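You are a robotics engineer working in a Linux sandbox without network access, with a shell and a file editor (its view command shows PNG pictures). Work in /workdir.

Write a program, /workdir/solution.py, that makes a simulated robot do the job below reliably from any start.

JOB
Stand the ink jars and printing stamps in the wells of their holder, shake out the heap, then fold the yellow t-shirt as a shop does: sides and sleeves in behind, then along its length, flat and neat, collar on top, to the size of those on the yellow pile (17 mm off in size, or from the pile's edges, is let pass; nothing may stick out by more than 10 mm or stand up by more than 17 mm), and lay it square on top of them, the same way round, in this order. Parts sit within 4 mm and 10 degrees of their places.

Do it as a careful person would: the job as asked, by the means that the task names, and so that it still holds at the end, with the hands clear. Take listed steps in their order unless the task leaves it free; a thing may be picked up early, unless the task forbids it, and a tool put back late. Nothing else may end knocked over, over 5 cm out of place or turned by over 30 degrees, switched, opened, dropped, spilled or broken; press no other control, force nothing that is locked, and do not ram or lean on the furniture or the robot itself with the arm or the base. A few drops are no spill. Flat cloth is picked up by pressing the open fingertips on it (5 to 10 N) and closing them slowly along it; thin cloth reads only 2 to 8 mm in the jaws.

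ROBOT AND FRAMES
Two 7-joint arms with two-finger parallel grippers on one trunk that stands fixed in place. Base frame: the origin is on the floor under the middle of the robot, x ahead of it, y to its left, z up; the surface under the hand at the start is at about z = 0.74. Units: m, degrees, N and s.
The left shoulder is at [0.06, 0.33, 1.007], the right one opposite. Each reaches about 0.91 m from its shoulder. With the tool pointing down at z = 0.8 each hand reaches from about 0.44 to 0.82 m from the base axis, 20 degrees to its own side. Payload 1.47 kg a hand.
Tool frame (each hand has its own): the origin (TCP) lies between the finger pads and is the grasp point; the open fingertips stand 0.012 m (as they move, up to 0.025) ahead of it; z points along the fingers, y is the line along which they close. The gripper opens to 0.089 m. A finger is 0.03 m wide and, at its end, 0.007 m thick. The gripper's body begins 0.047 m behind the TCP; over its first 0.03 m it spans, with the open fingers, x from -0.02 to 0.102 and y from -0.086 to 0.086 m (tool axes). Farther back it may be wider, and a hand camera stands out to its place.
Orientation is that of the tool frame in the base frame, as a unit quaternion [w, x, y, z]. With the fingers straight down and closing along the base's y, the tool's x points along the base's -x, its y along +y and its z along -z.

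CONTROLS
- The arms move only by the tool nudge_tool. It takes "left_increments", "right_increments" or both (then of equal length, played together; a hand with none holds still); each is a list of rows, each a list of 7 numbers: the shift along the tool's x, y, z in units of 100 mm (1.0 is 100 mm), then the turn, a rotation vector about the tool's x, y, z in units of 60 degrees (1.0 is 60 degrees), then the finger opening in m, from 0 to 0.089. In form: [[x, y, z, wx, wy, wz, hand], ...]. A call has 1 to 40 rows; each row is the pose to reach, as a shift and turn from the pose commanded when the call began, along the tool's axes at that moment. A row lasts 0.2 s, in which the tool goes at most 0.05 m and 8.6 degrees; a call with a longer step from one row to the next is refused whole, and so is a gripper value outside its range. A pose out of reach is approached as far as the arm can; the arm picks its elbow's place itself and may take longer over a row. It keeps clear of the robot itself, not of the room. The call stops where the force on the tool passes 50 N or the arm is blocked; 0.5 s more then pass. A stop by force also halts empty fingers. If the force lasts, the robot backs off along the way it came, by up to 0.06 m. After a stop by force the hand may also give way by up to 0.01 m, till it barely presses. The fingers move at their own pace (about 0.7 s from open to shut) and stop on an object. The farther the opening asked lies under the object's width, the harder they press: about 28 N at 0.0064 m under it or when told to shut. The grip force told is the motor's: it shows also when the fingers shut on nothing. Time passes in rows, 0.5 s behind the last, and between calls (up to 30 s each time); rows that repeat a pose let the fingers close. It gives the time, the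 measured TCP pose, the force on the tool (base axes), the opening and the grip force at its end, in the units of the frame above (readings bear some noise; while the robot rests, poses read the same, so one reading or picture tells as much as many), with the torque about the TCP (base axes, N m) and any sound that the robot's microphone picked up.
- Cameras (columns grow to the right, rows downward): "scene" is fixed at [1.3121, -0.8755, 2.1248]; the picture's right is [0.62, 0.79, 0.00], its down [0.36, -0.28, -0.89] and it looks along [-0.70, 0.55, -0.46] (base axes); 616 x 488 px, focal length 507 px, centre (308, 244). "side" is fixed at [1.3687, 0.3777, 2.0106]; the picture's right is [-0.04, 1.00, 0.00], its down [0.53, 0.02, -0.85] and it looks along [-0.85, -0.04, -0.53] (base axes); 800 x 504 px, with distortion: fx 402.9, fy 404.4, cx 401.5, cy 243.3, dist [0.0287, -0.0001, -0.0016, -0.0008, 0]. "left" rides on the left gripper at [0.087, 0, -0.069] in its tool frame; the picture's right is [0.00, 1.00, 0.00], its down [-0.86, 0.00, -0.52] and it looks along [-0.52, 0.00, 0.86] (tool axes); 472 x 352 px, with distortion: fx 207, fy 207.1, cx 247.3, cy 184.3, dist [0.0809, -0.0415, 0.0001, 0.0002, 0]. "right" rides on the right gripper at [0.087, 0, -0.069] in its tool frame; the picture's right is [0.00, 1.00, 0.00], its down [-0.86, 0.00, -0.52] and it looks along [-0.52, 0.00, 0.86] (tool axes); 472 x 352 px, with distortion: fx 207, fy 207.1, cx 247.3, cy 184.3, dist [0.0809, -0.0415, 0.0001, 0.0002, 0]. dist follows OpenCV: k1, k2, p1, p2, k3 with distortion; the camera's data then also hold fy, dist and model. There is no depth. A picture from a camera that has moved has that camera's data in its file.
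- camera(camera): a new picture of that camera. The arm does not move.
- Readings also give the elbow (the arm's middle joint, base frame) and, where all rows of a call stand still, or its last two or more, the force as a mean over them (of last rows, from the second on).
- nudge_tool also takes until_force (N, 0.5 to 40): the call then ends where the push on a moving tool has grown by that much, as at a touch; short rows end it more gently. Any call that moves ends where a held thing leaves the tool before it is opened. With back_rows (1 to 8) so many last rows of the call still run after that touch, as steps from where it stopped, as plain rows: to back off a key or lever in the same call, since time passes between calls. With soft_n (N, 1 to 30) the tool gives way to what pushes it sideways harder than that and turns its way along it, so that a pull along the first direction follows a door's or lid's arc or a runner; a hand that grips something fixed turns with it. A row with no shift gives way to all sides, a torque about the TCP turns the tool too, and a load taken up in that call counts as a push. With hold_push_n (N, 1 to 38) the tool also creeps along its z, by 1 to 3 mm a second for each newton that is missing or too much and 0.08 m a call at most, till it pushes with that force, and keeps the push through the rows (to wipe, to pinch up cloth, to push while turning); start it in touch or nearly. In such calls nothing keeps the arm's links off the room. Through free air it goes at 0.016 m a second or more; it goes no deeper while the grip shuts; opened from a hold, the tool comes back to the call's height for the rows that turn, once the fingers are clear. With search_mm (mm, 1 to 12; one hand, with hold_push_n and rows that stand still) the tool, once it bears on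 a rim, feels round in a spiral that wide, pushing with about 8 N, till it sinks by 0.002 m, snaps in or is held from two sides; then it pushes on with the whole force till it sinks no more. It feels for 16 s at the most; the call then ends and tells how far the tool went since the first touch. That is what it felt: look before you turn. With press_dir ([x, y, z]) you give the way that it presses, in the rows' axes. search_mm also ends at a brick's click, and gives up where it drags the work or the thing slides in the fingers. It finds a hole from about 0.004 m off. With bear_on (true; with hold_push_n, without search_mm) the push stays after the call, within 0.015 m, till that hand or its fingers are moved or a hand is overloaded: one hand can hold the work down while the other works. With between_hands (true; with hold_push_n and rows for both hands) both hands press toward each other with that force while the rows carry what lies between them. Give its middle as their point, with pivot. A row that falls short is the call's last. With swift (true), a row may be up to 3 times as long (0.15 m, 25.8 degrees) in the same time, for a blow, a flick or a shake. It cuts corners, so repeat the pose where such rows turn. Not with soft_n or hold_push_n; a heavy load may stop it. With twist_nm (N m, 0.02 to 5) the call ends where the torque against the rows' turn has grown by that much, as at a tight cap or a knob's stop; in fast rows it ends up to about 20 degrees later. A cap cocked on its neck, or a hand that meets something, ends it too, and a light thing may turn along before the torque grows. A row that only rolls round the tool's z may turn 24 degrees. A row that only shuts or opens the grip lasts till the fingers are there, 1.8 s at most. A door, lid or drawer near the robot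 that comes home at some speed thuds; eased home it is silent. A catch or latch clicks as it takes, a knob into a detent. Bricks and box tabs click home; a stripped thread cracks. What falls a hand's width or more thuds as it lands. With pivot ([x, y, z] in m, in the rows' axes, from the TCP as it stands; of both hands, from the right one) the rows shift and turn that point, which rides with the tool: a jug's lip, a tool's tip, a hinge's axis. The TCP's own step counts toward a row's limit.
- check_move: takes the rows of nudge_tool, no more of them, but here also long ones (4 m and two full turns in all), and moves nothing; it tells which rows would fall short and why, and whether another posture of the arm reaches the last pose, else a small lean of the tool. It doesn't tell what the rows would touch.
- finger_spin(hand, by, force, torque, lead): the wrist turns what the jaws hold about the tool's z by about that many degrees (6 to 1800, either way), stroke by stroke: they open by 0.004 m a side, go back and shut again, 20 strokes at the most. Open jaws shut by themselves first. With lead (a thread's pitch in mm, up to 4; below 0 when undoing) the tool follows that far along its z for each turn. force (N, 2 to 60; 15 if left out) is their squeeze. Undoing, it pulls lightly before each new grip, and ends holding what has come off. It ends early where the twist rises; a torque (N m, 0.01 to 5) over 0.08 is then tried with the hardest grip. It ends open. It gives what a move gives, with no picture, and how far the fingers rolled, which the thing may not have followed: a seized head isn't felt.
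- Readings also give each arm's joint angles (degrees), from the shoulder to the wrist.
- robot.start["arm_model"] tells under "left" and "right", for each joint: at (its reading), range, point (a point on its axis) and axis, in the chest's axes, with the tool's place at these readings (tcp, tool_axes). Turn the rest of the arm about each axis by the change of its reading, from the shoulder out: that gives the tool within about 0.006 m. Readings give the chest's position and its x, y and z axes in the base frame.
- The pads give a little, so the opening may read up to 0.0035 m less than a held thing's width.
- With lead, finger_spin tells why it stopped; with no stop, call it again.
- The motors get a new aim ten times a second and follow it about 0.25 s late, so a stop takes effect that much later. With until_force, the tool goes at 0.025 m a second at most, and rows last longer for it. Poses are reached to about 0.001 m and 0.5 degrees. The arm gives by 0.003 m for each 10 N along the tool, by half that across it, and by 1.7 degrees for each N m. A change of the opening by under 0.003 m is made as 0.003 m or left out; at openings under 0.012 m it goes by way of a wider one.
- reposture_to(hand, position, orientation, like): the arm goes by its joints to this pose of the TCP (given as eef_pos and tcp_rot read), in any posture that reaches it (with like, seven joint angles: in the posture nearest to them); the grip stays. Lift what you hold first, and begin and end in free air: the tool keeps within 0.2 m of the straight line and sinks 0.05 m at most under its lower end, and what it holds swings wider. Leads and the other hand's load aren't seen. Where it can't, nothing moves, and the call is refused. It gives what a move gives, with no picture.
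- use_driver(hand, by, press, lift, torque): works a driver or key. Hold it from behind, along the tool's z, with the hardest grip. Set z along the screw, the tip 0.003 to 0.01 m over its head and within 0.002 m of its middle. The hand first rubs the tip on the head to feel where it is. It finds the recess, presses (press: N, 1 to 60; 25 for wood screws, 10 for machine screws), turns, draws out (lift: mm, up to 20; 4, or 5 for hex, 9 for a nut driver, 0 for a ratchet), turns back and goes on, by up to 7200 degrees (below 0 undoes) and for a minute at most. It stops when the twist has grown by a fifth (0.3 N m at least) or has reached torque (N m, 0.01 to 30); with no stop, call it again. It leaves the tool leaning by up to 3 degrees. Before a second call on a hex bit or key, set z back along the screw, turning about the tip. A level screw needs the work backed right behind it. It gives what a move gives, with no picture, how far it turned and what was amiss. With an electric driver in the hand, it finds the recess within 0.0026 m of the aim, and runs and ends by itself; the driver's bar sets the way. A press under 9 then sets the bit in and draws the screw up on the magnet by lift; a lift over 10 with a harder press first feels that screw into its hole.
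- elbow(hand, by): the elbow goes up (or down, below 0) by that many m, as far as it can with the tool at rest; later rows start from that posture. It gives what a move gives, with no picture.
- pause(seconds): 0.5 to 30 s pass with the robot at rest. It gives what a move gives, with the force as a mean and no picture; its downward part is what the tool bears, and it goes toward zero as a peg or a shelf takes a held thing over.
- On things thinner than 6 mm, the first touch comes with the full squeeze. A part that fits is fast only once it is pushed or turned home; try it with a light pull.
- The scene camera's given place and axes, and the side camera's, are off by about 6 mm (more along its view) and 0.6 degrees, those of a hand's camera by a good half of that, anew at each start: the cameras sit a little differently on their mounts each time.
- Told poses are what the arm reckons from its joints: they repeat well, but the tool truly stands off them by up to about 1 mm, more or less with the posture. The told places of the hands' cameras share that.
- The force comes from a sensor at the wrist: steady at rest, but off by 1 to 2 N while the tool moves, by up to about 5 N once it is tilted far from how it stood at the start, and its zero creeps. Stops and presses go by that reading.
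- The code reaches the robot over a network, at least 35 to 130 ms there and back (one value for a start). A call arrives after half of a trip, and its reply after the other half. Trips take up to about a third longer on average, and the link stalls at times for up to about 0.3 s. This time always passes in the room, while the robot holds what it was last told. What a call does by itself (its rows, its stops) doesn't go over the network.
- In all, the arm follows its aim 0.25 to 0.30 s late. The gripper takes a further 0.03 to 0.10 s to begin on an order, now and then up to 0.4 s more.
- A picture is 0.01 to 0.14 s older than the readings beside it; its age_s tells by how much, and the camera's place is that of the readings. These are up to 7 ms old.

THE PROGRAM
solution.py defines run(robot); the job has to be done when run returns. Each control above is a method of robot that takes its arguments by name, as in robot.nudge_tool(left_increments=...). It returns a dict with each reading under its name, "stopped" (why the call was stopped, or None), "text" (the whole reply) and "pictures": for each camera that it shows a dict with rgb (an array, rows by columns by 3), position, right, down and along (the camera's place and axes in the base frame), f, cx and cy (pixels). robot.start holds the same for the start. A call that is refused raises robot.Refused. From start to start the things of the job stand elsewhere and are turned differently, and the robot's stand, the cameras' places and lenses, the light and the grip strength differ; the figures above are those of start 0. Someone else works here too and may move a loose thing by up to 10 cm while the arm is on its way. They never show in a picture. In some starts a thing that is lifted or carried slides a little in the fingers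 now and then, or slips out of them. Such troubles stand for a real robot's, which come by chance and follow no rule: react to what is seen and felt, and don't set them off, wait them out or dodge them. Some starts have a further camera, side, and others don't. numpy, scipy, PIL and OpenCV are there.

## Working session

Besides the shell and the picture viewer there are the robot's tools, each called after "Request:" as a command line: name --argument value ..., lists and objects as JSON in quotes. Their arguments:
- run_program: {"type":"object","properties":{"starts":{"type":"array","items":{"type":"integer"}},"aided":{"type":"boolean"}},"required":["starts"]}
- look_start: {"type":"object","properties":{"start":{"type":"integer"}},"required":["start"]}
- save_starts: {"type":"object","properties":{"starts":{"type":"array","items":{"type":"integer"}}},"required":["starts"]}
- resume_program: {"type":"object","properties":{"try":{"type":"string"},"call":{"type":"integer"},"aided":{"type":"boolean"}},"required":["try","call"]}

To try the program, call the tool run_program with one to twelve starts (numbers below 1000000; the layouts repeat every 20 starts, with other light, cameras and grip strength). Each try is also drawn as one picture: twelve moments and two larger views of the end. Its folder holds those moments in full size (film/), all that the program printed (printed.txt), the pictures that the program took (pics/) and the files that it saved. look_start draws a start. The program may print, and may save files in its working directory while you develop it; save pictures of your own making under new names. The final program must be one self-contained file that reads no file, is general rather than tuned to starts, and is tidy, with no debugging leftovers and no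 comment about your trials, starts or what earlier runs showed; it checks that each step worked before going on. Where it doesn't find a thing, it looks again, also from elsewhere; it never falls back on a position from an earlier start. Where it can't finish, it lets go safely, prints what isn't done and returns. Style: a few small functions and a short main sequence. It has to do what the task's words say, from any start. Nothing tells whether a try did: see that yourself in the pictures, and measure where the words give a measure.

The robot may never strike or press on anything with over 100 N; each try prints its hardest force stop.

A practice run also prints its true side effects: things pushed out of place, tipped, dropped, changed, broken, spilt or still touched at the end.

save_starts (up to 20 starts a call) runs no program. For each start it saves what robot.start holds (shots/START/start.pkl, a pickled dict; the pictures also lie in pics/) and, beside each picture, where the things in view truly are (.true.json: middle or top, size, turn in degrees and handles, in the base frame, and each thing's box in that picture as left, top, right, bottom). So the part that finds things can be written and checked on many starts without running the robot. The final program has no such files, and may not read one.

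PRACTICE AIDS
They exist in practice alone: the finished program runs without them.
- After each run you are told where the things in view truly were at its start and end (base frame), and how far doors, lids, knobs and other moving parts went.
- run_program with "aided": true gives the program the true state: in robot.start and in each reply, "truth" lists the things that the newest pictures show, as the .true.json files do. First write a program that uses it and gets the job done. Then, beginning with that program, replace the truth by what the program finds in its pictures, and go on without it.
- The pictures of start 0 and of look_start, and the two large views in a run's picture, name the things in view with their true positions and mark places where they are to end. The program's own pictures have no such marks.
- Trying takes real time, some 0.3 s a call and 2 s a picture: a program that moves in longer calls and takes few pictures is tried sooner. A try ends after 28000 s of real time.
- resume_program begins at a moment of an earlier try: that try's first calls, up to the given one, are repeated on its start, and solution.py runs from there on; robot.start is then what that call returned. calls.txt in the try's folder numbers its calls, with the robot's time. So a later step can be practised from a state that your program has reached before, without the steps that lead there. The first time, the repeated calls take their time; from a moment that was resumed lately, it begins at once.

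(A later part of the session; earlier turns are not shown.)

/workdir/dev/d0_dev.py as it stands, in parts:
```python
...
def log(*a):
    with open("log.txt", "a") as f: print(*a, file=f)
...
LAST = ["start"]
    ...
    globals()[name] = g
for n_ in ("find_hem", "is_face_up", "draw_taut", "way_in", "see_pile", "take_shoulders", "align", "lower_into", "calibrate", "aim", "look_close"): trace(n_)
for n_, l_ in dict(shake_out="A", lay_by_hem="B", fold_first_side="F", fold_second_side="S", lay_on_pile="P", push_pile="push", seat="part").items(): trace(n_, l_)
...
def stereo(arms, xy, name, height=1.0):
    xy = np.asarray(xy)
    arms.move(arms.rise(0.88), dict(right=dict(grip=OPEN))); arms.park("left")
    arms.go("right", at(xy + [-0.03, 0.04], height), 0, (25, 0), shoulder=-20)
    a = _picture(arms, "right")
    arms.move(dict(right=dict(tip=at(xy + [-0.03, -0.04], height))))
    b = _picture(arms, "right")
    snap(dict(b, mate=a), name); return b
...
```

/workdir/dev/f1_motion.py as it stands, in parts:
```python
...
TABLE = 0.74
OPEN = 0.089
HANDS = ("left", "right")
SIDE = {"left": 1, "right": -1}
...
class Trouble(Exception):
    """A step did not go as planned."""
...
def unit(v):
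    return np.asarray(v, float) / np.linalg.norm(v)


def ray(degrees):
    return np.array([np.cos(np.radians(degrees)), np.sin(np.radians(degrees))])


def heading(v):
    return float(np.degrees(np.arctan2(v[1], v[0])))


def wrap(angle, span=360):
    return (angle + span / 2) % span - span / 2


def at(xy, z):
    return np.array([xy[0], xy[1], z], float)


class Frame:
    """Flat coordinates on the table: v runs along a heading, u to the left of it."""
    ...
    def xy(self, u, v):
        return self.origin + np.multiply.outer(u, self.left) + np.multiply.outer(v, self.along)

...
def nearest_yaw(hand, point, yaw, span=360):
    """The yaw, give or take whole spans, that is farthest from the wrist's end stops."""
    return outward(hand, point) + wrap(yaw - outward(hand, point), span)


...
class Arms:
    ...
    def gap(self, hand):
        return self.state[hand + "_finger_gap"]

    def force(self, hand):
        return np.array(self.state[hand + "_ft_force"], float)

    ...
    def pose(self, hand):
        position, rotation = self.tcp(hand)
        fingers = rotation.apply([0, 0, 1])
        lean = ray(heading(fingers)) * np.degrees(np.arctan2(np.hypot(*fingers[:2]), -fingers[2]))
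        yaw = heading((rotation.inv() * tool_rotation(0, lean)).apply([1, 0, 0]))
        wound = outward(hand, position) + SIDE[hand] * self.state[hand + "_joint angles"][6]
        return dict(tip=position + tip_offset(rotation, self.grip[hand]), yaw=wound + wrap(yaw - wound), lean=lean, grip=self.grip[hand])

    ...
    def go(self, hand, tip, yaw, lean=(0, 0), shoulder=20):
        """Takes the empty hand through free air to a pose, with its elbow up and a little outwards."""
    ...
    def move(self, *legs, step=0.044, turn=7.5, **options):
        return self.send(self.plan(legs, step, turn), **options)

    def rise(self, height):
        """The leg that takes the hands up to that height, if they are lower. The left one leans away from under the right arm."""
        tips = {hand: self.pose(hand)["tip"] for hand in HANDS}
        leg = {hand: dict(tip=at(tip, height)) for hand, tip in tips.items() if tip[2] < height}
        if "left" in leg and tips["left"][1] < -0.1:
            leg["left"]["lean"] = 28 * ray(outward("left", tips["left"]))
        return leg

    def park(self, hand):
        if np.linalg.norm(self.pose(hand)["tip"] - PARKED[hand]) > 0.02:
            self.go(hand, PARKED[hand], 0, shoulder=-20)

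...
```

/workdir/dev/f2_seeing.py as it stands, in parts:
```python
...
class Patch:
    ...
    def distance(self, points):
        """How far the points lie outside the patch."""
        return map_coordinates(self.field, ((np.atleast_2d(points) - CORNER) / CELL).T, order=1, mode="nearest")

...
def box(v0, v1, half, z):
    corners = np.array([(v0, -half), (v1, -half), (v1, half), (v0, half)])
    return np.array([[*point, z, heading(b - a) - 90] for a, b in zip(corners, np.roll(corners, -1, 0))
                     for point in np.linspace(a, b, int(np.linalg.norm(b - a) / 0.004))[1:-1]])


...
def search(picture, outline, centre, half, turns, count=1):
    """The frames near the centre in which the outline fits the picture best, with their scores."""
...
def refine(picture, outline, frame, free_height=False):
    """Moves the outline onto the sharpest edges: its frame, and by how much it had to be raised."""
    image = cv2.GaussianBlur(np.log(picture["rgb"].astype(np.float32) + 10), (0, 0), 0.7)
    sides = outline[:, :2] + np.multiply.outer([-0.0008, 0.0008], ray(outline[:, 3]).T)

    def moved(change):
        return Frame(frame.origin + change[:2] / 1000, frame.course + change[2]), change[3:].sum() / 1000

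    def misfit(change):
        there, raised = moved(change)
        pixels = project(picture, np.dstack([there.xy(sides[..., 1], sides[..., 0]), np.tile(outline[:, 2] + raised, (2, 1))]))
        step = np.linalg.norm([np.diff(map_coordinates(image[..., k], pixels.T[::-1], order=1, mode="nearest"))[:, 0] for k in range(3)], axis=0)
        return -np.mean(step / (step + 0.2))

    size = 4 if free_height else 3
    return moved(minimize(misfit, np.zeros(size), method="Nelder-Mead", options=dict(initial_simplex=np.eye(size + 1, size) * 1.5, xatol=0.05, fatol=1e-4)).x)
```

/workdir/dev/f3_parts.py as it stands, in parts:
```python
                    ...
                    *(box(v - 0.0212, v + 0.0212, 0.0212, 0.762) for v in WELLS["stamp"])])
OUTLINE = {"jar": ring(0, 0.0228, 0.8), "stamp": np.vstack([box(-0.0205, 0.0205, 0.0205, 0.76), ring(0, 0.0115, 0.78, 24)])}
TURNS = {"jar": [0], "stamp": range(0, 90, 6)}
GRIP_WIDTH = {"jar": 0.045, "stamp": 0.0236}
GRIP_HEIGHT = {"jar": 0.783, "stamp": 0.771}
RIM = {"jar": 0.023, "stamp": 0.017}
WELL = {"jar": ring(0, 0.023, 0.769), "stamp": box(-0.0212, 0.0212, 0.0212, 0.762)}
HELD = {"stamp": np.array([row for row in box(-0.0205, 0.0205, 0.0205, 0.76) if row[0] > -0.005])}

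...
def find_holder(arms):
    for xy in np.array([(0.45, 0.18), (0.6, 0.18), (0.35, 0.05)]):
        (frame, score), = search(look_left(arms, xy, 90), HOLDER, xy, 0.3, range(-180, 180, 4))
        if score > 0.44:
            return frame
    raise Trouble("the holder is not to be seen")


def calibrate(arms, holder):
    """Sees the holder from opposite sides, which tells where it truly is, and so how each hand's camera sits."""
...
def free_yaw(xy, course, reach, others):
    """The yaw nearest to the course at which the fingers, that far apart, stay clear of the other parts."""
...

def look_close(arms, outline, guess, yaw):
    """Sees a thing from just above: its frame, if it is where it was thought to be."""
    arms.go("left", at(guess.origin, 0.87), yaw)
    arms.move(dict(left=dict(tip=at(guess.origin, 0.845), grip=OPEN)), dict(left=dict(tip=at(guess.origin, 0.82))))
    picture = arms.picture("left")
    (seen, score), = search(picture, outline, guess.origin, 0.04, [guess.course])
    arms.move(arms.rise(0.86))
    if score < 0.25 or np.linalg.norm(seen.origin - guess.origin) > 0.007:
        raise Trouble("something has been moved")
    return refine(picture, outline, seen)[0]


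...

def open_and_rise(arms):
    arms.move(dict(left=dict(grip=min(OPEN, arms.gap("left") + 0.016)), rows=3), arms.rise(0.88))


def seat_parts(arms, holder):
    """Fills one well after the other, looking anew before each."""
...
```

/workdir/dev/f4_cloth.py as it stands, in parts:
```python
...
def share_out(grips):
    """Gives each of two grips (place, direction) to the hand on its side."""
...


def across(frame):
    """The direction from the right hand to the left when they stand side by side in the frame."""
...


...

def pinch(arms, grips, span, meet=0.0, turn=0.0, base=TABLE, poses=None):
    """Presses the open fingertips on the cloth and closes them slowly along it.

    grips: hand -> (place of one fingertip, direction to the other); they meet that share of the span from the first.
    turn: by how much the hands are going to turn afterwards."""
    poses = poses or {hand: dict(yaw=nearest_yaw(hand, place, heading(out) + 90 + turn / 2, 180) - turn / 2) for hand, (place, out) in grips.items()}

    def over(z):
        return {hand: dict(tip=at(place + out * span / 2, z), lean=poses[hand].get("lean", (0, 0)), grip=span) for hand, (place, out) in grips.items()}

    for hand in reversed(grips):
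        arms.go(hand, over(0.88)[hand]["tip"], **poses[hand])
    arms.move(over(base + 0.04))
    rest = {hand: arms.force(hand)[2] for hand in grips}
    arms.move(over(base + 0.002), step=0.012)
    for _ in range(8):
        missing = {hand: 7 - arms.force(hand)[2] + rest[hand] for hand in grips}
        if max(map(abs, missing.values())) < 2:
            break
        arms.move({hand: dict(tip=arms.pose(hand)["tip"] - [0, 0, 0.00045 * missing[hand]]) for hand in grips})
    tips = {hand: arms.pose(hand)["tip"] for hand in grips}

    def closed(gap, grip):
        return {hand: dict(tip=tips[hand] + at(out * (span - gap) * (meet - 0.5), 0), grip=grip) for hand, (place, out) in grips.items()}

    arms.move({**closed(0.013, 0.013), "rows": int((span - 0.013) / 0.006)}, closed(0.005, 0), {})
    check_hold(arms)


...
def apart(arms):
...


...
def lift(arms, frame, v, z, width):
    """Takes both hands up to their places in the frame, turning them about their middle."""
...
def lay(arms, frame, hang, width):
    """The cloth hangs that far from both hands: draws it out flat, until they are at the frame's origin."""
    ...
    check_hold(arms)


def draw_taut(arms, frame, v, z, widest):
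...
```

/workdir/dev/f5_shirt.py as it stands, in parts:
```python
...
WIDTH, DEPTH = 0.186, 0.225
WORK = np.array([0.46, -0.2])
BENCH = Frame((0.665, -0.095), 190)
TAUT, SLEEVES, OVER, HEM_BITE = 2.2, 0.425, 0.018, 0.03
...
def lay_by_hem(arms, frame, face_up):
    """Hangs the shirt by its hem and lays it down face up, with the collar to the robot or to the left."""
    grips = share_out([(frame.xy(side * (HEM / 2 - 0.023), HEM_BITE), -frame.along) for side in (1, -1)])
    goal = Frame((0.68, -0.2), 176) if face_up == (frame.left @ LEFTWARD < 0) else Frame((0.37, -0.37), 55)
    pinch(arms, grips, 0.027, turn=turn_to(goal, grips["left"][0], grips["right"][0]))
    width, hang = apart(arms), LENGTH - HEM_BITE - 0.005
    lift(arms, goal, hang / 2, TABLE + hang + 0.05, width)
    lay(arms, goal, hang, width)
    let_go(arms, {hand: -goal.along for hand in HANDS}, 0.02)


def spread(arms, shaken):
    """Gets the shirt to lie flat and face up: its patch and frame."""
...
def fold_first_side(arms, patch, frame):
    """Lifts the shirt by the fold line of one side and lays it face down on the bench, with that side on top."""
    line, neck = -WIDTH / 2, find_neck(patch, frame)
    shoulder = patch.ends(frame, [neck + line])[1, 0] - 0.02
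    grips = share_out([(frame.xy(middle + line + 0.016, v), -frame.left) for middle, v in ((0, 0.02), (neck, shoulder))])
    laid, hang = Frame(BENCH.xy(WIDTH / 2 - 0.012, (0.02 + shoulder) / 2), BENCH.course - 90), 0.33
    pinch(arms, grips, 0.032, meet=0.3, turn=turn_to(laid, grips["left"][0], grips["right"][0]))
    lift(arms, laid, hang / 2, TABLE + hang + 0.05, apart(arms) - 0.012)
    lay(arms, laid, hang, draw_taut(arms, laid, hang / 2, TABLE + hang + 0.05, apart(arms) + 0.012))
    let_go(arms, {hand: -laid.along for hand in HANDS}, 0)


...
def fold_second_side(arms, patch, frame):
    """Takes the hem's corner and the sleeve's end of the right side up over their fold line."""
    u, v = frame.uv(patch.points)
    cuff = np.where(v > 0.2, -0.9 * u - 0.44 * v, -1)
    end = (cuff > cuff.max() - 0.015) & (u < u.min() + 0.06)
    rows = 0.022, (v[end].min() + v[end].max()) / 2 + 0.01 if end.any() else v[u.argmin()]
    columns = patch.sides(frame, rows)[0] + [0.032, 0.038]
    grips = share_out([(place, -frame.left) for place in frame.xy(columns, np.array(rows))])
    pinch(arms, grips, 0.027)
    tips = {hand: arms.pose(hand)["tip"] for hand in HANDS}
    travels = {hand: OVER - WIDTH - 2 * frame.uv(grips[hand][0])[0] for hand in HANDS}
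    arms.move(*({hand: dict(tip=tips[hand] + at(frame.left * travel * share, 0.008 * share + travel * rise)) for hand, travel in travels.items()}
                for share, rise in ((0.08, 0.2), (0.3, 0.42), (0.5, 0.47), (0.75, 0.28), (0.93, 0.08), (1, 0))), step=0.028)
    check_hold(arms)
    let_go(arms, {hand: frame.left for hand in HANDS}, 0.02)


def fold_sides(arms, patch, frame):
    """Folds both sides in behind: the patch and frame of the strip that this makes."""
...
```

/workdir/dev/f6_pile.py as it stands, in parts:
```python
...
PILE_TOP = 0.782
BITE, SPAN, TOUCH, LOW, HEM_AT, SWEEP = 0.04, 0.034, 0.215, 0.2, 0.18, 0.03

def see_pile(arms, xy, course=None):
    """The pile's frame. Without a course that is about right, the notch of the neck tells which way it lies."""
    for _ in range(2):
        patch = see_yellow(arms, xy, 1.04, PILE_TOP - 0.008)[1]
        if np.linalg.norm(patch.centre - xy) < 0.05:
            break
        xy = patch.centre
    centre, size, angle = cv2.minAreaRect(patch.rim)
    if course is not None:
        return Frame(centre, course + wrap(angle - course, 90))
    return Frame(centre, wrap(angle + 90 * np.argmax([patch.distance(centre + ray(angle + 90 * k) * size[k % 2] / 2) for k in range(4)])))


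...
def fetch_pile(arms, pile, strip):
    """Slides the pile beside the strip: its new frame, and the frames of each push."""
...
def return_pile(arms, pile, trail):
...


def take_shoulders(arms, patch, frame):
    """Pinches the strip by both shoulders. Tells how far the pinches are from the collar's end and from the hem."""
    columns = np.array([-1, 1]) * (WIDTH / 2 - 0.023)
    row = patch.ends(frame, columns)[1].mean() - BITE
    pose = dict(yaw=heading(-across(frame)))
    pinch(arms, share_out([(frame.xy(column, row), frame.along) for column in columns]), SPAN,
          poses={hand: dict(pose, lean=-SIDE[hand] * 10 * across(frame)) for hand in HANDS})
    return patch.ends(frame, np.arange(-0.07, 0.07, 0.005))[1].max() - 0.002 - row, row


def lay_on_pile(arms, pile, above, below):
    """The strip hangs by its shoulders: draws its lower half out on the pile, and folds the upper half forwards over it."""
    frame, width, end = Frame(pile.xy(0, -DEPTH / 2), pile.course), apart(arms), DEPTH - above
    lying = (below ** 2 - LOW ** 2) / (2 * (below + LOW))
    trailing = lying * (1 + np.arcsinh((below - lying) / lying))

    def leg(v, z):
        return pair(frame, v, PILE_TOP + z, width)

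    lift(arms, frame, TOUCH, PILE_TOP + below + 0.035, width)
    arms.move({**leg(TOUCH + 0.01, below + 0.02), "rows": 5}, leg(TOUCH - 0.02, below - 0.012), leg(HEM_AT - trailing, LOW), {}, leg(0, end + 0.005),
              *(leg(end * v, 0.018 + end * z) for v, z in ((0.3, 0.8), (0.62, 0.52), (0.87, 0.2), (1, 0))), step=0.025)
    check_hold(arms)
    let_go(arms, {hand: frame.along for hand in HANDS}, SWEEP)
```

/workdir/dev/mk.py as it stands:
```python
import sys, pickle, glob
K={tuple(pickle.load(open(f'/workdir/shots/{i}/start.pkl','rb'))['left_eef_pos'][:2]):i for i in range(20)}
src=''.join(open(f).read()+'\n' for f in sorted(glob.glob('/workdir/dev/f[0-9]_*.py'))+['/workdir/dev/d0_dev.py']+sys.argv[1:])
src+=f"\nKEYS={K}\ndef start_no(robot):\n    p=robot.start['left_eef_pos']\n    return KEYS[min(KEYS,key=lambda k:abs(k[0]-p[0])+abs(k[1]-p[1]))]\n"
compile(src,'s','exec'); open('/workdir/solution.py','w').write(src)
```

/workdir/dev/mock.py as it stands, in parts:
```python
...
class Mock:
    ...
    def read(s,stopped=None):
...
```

```bash
cd /workdir; grep -A4 "^take_shoulders" runs/013_start{2,10,15}/log.txt | grep -o -E "start[0-9]+|g0\.[0-9]+|take_sh.*|q\[[^]]*\]" | tr '\n' ' '; cd dev; python3 - <<'E'
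s=open('f2_seeing.py').read()
s=s.replace('''    size = 4 if free_height else 3
    return moved(minimize(misfit, np.zeros(size), method="Nelder-Mead", options=dict(initial_simplex=np.eye(size + 1, size) * 1.5, xatol=0.05, fatol=1e-4)).x)''',
'''    size = 4 if free_height else 3
    start = min((np.array([x, y, 0, 0][:size], float) for x in range(-3, 4) for y in range(-3, 4)), key=misfit)
    return moved(minimize(misfit, start, method="Nelder-Mead", options=dict(initial_simplex=start + np.eye(size + 1, size) * 1.5, xatol=0.05, fatol=1e-4)).x)''')
open('f2_seeing.py','w').write(s)

s=open('f3_parts.py').read()
s=s.replace('''HELD = {"stamp": np.array([row for row in box(-0.0205, 0.0205, 0.0205, 0.76) if row[0] > -0.005])}''',
'''HELD_STAMP = np.array([row for z, back in ((0.75, 0.02), (0.763, 0.003)) for row in box(-0.0205, 0.0205, 0.0205, z) if row[0] > back])''')
a=s.index('def look_close'); b=s.index('def open_and_rise')
s=s[:a]+'''def see_below(arms, outline, guess, yaw, height):
    """Sees a thing from just above: its frame, if it is still about where it was."""
    arms.go("left", at(guess.origin, 0.87), yaw)
    arms.move(dict(left=dict(tip=at(guess.origin, height), grip=OPEN)))
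    picture = arms.picture("left")
    (seen, score), = search(picture, outline, guess.origin, 0.04, [guess.course])
    if score < 0.25 or np.linalg.norm(seen.origin - guess.origin) > 0.007:
        raise Trouble("a thing has been moved")
    return refine(picture, outline, seen)[0]


def take_part(arms, kind, part, yaw):
    see_below(arms, OUTLINE[kind], part, yaw, 0.845)
    arms.move(dict(left=dict(tip=at(part.origin, 0.815), grip=GRIP_WIDTH[kind] + 0.024)))
    if arms.move(dict(left=dict(tip=at(part.origin, GRIP_HEIGHT[kind]))), until_force=6):
        raise Trouble(f"the fingers met something beside the {kind}")
    arms.move(dict(left=dict(grip=0)), {})
    if abs(arms.gap("left") - GRIP_WIDTH[kind]) > 0.004:
        raise Trouble(f"the {kind} is not in the fingers")


def aim_stamp(arms, well):
    """Sees how the stamp sits in the fingers: the hand's place and yaw that put it right over the well."""
    tip, yaw = (arms.pose("left")[key] for key in ("tip", "yaw"))
    guess = Frame(tip[:2], yaw + wrap(well.course - yaw, 90))
    seen = refine(arms.picture("left"), HELD_STAMP + [0, 0, tip[2] - GRIP_HEIGHT["stamp"], 0], guess)[0]
    return tip[:2] + well.origin - seen.origin, yaw + guess.course - seen.course


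def lower_into(arms, kind, place, yaw):
    """Feels for the way past the rim, going where the rim pushes, and lowers the held part to the floor of the well."""
    rim, floor = GRIP_HEIGHT[kind] + RIM[kind], GRIP_HEIGHT[kind] + 0.006
    for attempt in range(6):
        arms.move(dict(left=dict(tip=at(place, rim + 0.005), yaw=yaw), rows=2), {}, step=0.02)
        rest = arms.force("left")
        arms.move(dict(left=dict(tip=at(place, rim - 0.002)), rows=3))
        push = arms.force("left") - rest
        if push[2] < 2.5:
            arms.move(dict(left=dict(tip=at(place, floor - 0.002))), until_force=5)
            if arms.pose("left")["tip"][2] < floor + 0.0035:
                return True
        place = place + (0.001 * unit(push[:2]) if np.linalg.norm(push[:2]) > 0.7 else 0.0006 * (attempt + 2) * ray(137 * attempt))
    return False


def seat(arms, kind, part, well, others):
    """Puts a part in its well, or back where it stood if it does not go in."""
    yaw = nearest_yaw("left", part.origin, free_yaw(part.origin, well.course, GRIP_WIDTH[kind] / 2 + 0.02, others), 180)
    turned = yaw + (wrap(well.course - yaw, 180) if kind == "jar" else wrap(well.course - part.course, 90))
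    well = Frame(see_below(arms, WELL[kind], well, turned, 0.825).origin, well.course)
    arms.move(arms.rise(0.865))
    take_part(arms, kind, part, yaw)
    path = np.linspace(part.origin, well.origin, 20)
    low = GRIP_HEIGHT[kind]
    high = low + (0.07 if any(np.linalg.norm(path - other, axis=1).min() < 0.05 for other in others) else 0.035)
    arms.move(dict(left=dict(tip=at(part.origin, high))), dict(left=dict(tip=at(well.origin, high), yaw=turned)),
              dict(left=dict(tip=at(well.origin, low + 0.035))), step=0.03)
    if not lower_into(arms, kind, *(aim_stamp(arms, well) if kind == "stamp" else (well.origin, turned))):
        arms.move(dict(left=dict(tip=at(well.origin, high))), dict(left=dict(tip=at(part.origin, high), yaw=yaw)), step=0.03)
        arms.move(dict(left=dict(tip=at(part.origin, low - 0.002))), until_force=5)


'''+s[b:]
s=s.replace('box(-0.0205, 0.0205, 0.0205, 0.76), ring','box(-0.0205, 0.0205, 0.0205, 0.761), ring')
open('f3_parts.py','w').write(s)

s=open('f4_cloth.py').read()
a=s.index('def pinch'); b=s.index('    arms.move(over(base + 0.04))')
s=s[:a]+'''def pinch(arms, grips, span, meet=0.0, turn=0.0, base=TABLE, leans=None, yaw=None):
    """Presses the open fingertips on the cloth and closes them slowly along it.

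    grips: hand -> (place of one fingertip, direction to the other); they meet that share of the span from the first.
    turn: by how much the hands are going to turn afterwards."""
    leans = {hand: (leans or {}).get(hand, (0, 0)) for hand in grips}

    def over(z):
        return {hand: dict(tip=at(place + out * span / 2, z), lean=leans[hand], grip=span) for hand, (place, out) in grips.items()}

    for hand, (place, out) in reversed(grips.items()):
        arms.go(hand, over(0.88)[hand]["tip"], nearest_yaw(hand, place, heading(out) + 90 + turn / 2, 180) - turn / 2 if yaw is None else yaw, leans[hand])
'''+s[b:]
open('f4_cloth.py','w').write(s)

s=open('f5_shirt.py').read()
s=s.replace("BENCH = Frame((0.665, -0.095), 190)","BENCH = Frame((0.668, -0.112), 187)")
s=s.replace("Frame((0.37, -0.37), 55)","Frame((0.43, -0.36), 63)")
s=s.replace('''    lift(arms, laid, hang / 2, TABLE + hang + 0.05, apart(arms) - 0.012)
    lay(arms, laid, hang, draw_taut(arms, laid, hang / 2,''','''    lift(arms, laid, 0.22, TABLE + hang + 0.05, apart(arms) - 0.012)
    lay(arms, laid, hang, draw_taut(arms, laid, 0.22,''')
s=s.replace("    pinch(arms, grips, 0.027)\n","    pinch(arms, grips, 0.027, leans=dict(left=-15 * frame.along))\n")
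open('f5_shirt.py','w').write(s)

s=open('f6_pile.py').read()
s=s.replace('''    pose = dict(yaw=heading(-across(frame)))
    pinch(arms, share_out([(frame.xy(column, row), frame.along) for column in columns]), SPAN,
          poses={hand: dict(pose, lean=-SIDE[hand] * 10 * across(frame)) for hand in HANDS})''','''    pinch(arms, share_out([(frame.xy(column, row), frame.along) for column in columns]), SPAN,
          leans={hand: -SIDE[hand] * 10 * across(frame) for hand in HANDS}, yaw=heading(-across(frame)))''')
s=s.replace("(WIDTH / 2 - 0.023)","(WIDTH / 2 - INSET)").replace("BITE, SPAN, TOUCH, LOW, HEM_AT, SWEEP = 0.04, 0.034, 0.215, 0.2, 0.18, 0.03","BITE, SPAN, TOUCH, LOW, HEM_AT, SWEEP, INSET, DROP = 0.04, 0.034, 0.21, 0.22, 0.175, 0.03, 0.021, 0.018").replace("0.018 + end * z","DROP + end * z")
s=s.replace('''    if course is not None:
        return Frame(centre, course + wrap(angle - course, 90))
    return Frame(centre, wrap(angle + 90 * np.argmax([patch.distance(centre + ray(angle + 90 * k) * size[k % 2] / 2) for k in range(4)])))''','''    if course is None:
        course = wrap(angle + 90 * np.argmax([patch.distance(centre + ray(angle + 90 * k) * size[k % 2] / 2) for k in range(4)]))
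    return Frame(centre + 0.003 * ray(course), course + wrap(angle - course, 90))''')
open('f6_pile.py','w').write(s)
s=open('d0_dev.py').read()
s=s.replace('"aim", "look_close"','"aim_stamp"')
open('d0_dev.py','w').write(s)
E
cat > e9.py <<'E'
# BITE, SPAN, SWEEP, INSET, DROP, OVER
VARS = {2: (.04, .034, .03, .021, .018, .02), 4: (.034, .04, .045, .018, .018, .02), 7: (.045, .04, .045, .021, .018, .02), 8: (.034, .04, .0, .018, .018, .02),
        9: (.04, .046, .045, .021, .018, .024), 10: (.034, .028, .045, .018, .012, .02), 12: (.04, .034, .0, .021, .018, .02), 15: (.03, .036, .045, .016, .024, .024),
        0: (.04, .034, .045, .018, .012, .02), 1: (.034, .04, .03, .018, .012, .02), 16: (.03, .036, .045, .016, .018, .02), 17: (.04, .025, .045, .021, .018, .02)}
def smooth(arms, pile, n):
    arms.go("right", at(pile.xy(0, 0), 0.88), pile.course)
    legs = []
    for u in (-0.062, 0.062):
        if n % 2: legs += [dict(tip=at(pile.xy(u, 0.04), 0.84), grip=0.02), dict(tip=at(pile.xy(u, 0.04), PILE_TOP + 0.02)), dict(tip=at(pile.xy(u, 0.13), PILE_TOP + 0.014)), dict(tip=at(pile.xy(u, 0.135), 0.84))]
        else: legs += [dict(tip=at(pile.xy(u, 0.085), 0.84), grip=0.02), dict(tip=at(pile.xy(u, 0.085), PILE_TOP + 0.008)), {}, dict(tip=at(pile.xy(u, 0.085), 0.84))]
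    for u in (-0.03, 0.03):
        legs += [dict(tip=at(pile.xy(u, -0.092), 0.84), grip=OPEN), dict(tip=at(pile.xy(u, -0.092), PILE_TOP + 0.009)), {}, dict(tip=at(pile.xy(u, -0.092), 0.84))]
    arms.move(*(dict(right=l) for l in legs), step=0.02)
def body(arms, n):
    global BITE, SPAN, SWEEP, INSET, DROP, OVER
    BITE, SPAN, SWEEP, INSET, DROP, OVER = VARS.get(n, VARS[2])
    arms.park("right")
    try:
        holder = calibrate(arms, find_holder(arms)); log("shift", {h: (1000 * v).round(1).tolist() for h, v in arms.camera_shift.items()})
        seat_parts(arms, holder)
    except Trouble as e: log("PARTS FAILED", e)
    LAST[0] = "heap"
    patch, frame = fold_sides(arms, *spread(arms, False))
    stereo(arms, frame.xy(0, 0.25), "S2", 1.06)
    LAST[0] = "pile0"
    pile, trail = fetch_pile(arms, see_pile(arms, np.array([0.55, -0.66])), patch)
    lay_on_pile(arms, pile, *take_shoulders(arms, patch, frame))
    stereo(arms, pile.origin, "P1", 1.04)
    smooth(arms, pile, n)
    stereo(arms, pile.origin, "P2", 1.04)
    pile = return_pile(arms, pile, trail)
E
python3 mk.py e9.py; python3 m5.py 0 1 2 3 4 5 6 7 8 9 10 2>&1 | cut -c1-170
```

```text
start2 take_shoulders (0.0489,0.3707) start2 g0.002 q[49,36,2,46,0,52,-6] g0.0032 q[-9,24,-6,47,14,100,46] start2 g0.002 q[52,63,3,50,-3,49,-2] g0.0032 q[-9,33,-5,93,14,65,35] start2 g0.0304 q[48,60,4,50,-2,50,-6] g0.0299 q[-7,37,-5,82,13,71,40] start2 g0.0304 q[50,48,0,66,-1,38,-5] g0.0299 q[-7,34,-5,78,13,78,41] start10 take_shoulders (0.0425,0.3763) start10 g0.0015 q[44,39,2,45,0,46,-7] g0.004 q[-7,27,-2,47,14,85,46] start10 g0.0015 q[48,64,1,49,0,44,-4] g0.004 q[-8,47,-2,70,11,74,39] start10 g0.0295 q[44,61,2,50,0,44,-8] g0.0301 q[-6,54,-2,52,11,84,43] start10 g0.0295 q[46,55,1,54,-1,42,-6] g0.0301 q[-6,53,-2,47,11,90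,44] start15 take_shoulders (0.0426,0.3789) start15 g0.0016 q[40,39,33,44,-22,58,-6] g0.0032 q[-13,20,-13,48,17,116,52] start15 g0.0019 q[44,66,28,48,-26,56,-4] g0.0035 q[-9,21,-11,113,17,57,39] start15 g0.0294 q[39,63,29,50,-26,53,-8] g0.0304 q[-8,26,-10,101,17,64,44] start15 g0.0294 q[37,51,27,65,-29,41,-2] g0.0304 q[-8,22,-10,97,16,70,46] case 0
  push F(0.6451,-0.6995,-15.9) F(0.6660,-0.3528,9.1)
  push F(0.6682,-0.3524,9.0) F(0.4311,-0.3899,9.0)
  push F(0.4329,-0.3895,9.1) F(0.6682,-0.3524,9.0)
  push F(0.6702,-0.3521,8.8) F(0.6451,-0.6995,-15.9)
  time 252
case 1
  push F(0.5949,-0.7590,-1.1) F(0.5049,-0.3942,28.9)
  push F(0.5068,-0.3932,28.9) F(0.5949,-0.7590,-1.1)
  time 225
case 2
  push F(0.4915,-0.6628,-21.8) F(0.4766,-0.3968,28.2)
  push F(0.4786,-0.3958,28.1) F(0.4915,-0.6628,-21.8)
  time 223
case 3
  push F(0.6588,-0.6414,-12.1) F(0.6694,-0.3530,7.9)
  push F(0.6714,-0.3527,8.1) F(0.4338,-0.3866,8.1)
  push F(0.4358,-0.3862,8.1) F(0.6714,-0.3527,8.1)
  push F(0.6734,-0.3524,8.1) F(0.6588,-0.6414,-12.1)
  time 254
case 4
  push F(0.5314,-0.6377,28.1) F(0.4192,-0.4033,23.1)
  push F(0.4217,-0.4021,23.2) F(0.5314,-0.6377,28.1)
  time 219
case 5
  push F(0.5961,-0.6153,-31.0) F(0.6474,-0.3507,9.0)
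  push F(0.6490,-0.3503,9.1) F(0.4121,-0.3882,9.1)
  push F(0.4142,-0.3878,9.0) F(0.6490,-0.3503,9.1)
  push F(0.6509,-0.3498,9.1) F(0.5961,-0.6153,-31.0)
  time 254
case 6
  push F(0.4508,-0.6759,-18.4) F(0.4431,-0.3919,21.6)
  push F(0.4458,-0.3909,21.8) F(0.4508,-0.6759,-18.4)
  time 223
case 7
  push F(0.6594,-0.6892,17.9) F(0.5349,-0.3948,27.9)
  push F(0.5374,-0.3938,28.1) F(0.6594,-0.6892,17.9)
  time 226
case 8
  push F(0.5582,-0.6597,32.2) F(0.4260,-0.4020,22.2)
  push F(0.4282,-0.4009,22.4) F(0.5582,-0.6597,32.2)
  time 219
case 9
  push F(0.6818,-0.7304,-10.0) F(0.6654,-0.3537,15.0)
  push F(0.6682,-0.3530,15.3) F(0.4367,-0.4162,15.3)
  push F(0.4392,-0.4155,15.3) F(0.6682,-0.3530,15.3)
  push F(0.6707,-0.3523,15.3) F(0.6818,-0.7304,-10.0)
  time 254
case 10
  push F(0.4524,-0.5991,14.3) F(0.3992,-0.3908,14.3)
  push F(0.4017,-0.3900,14.6) F(0.4524,-0.5991,14.3)
  time 223
```

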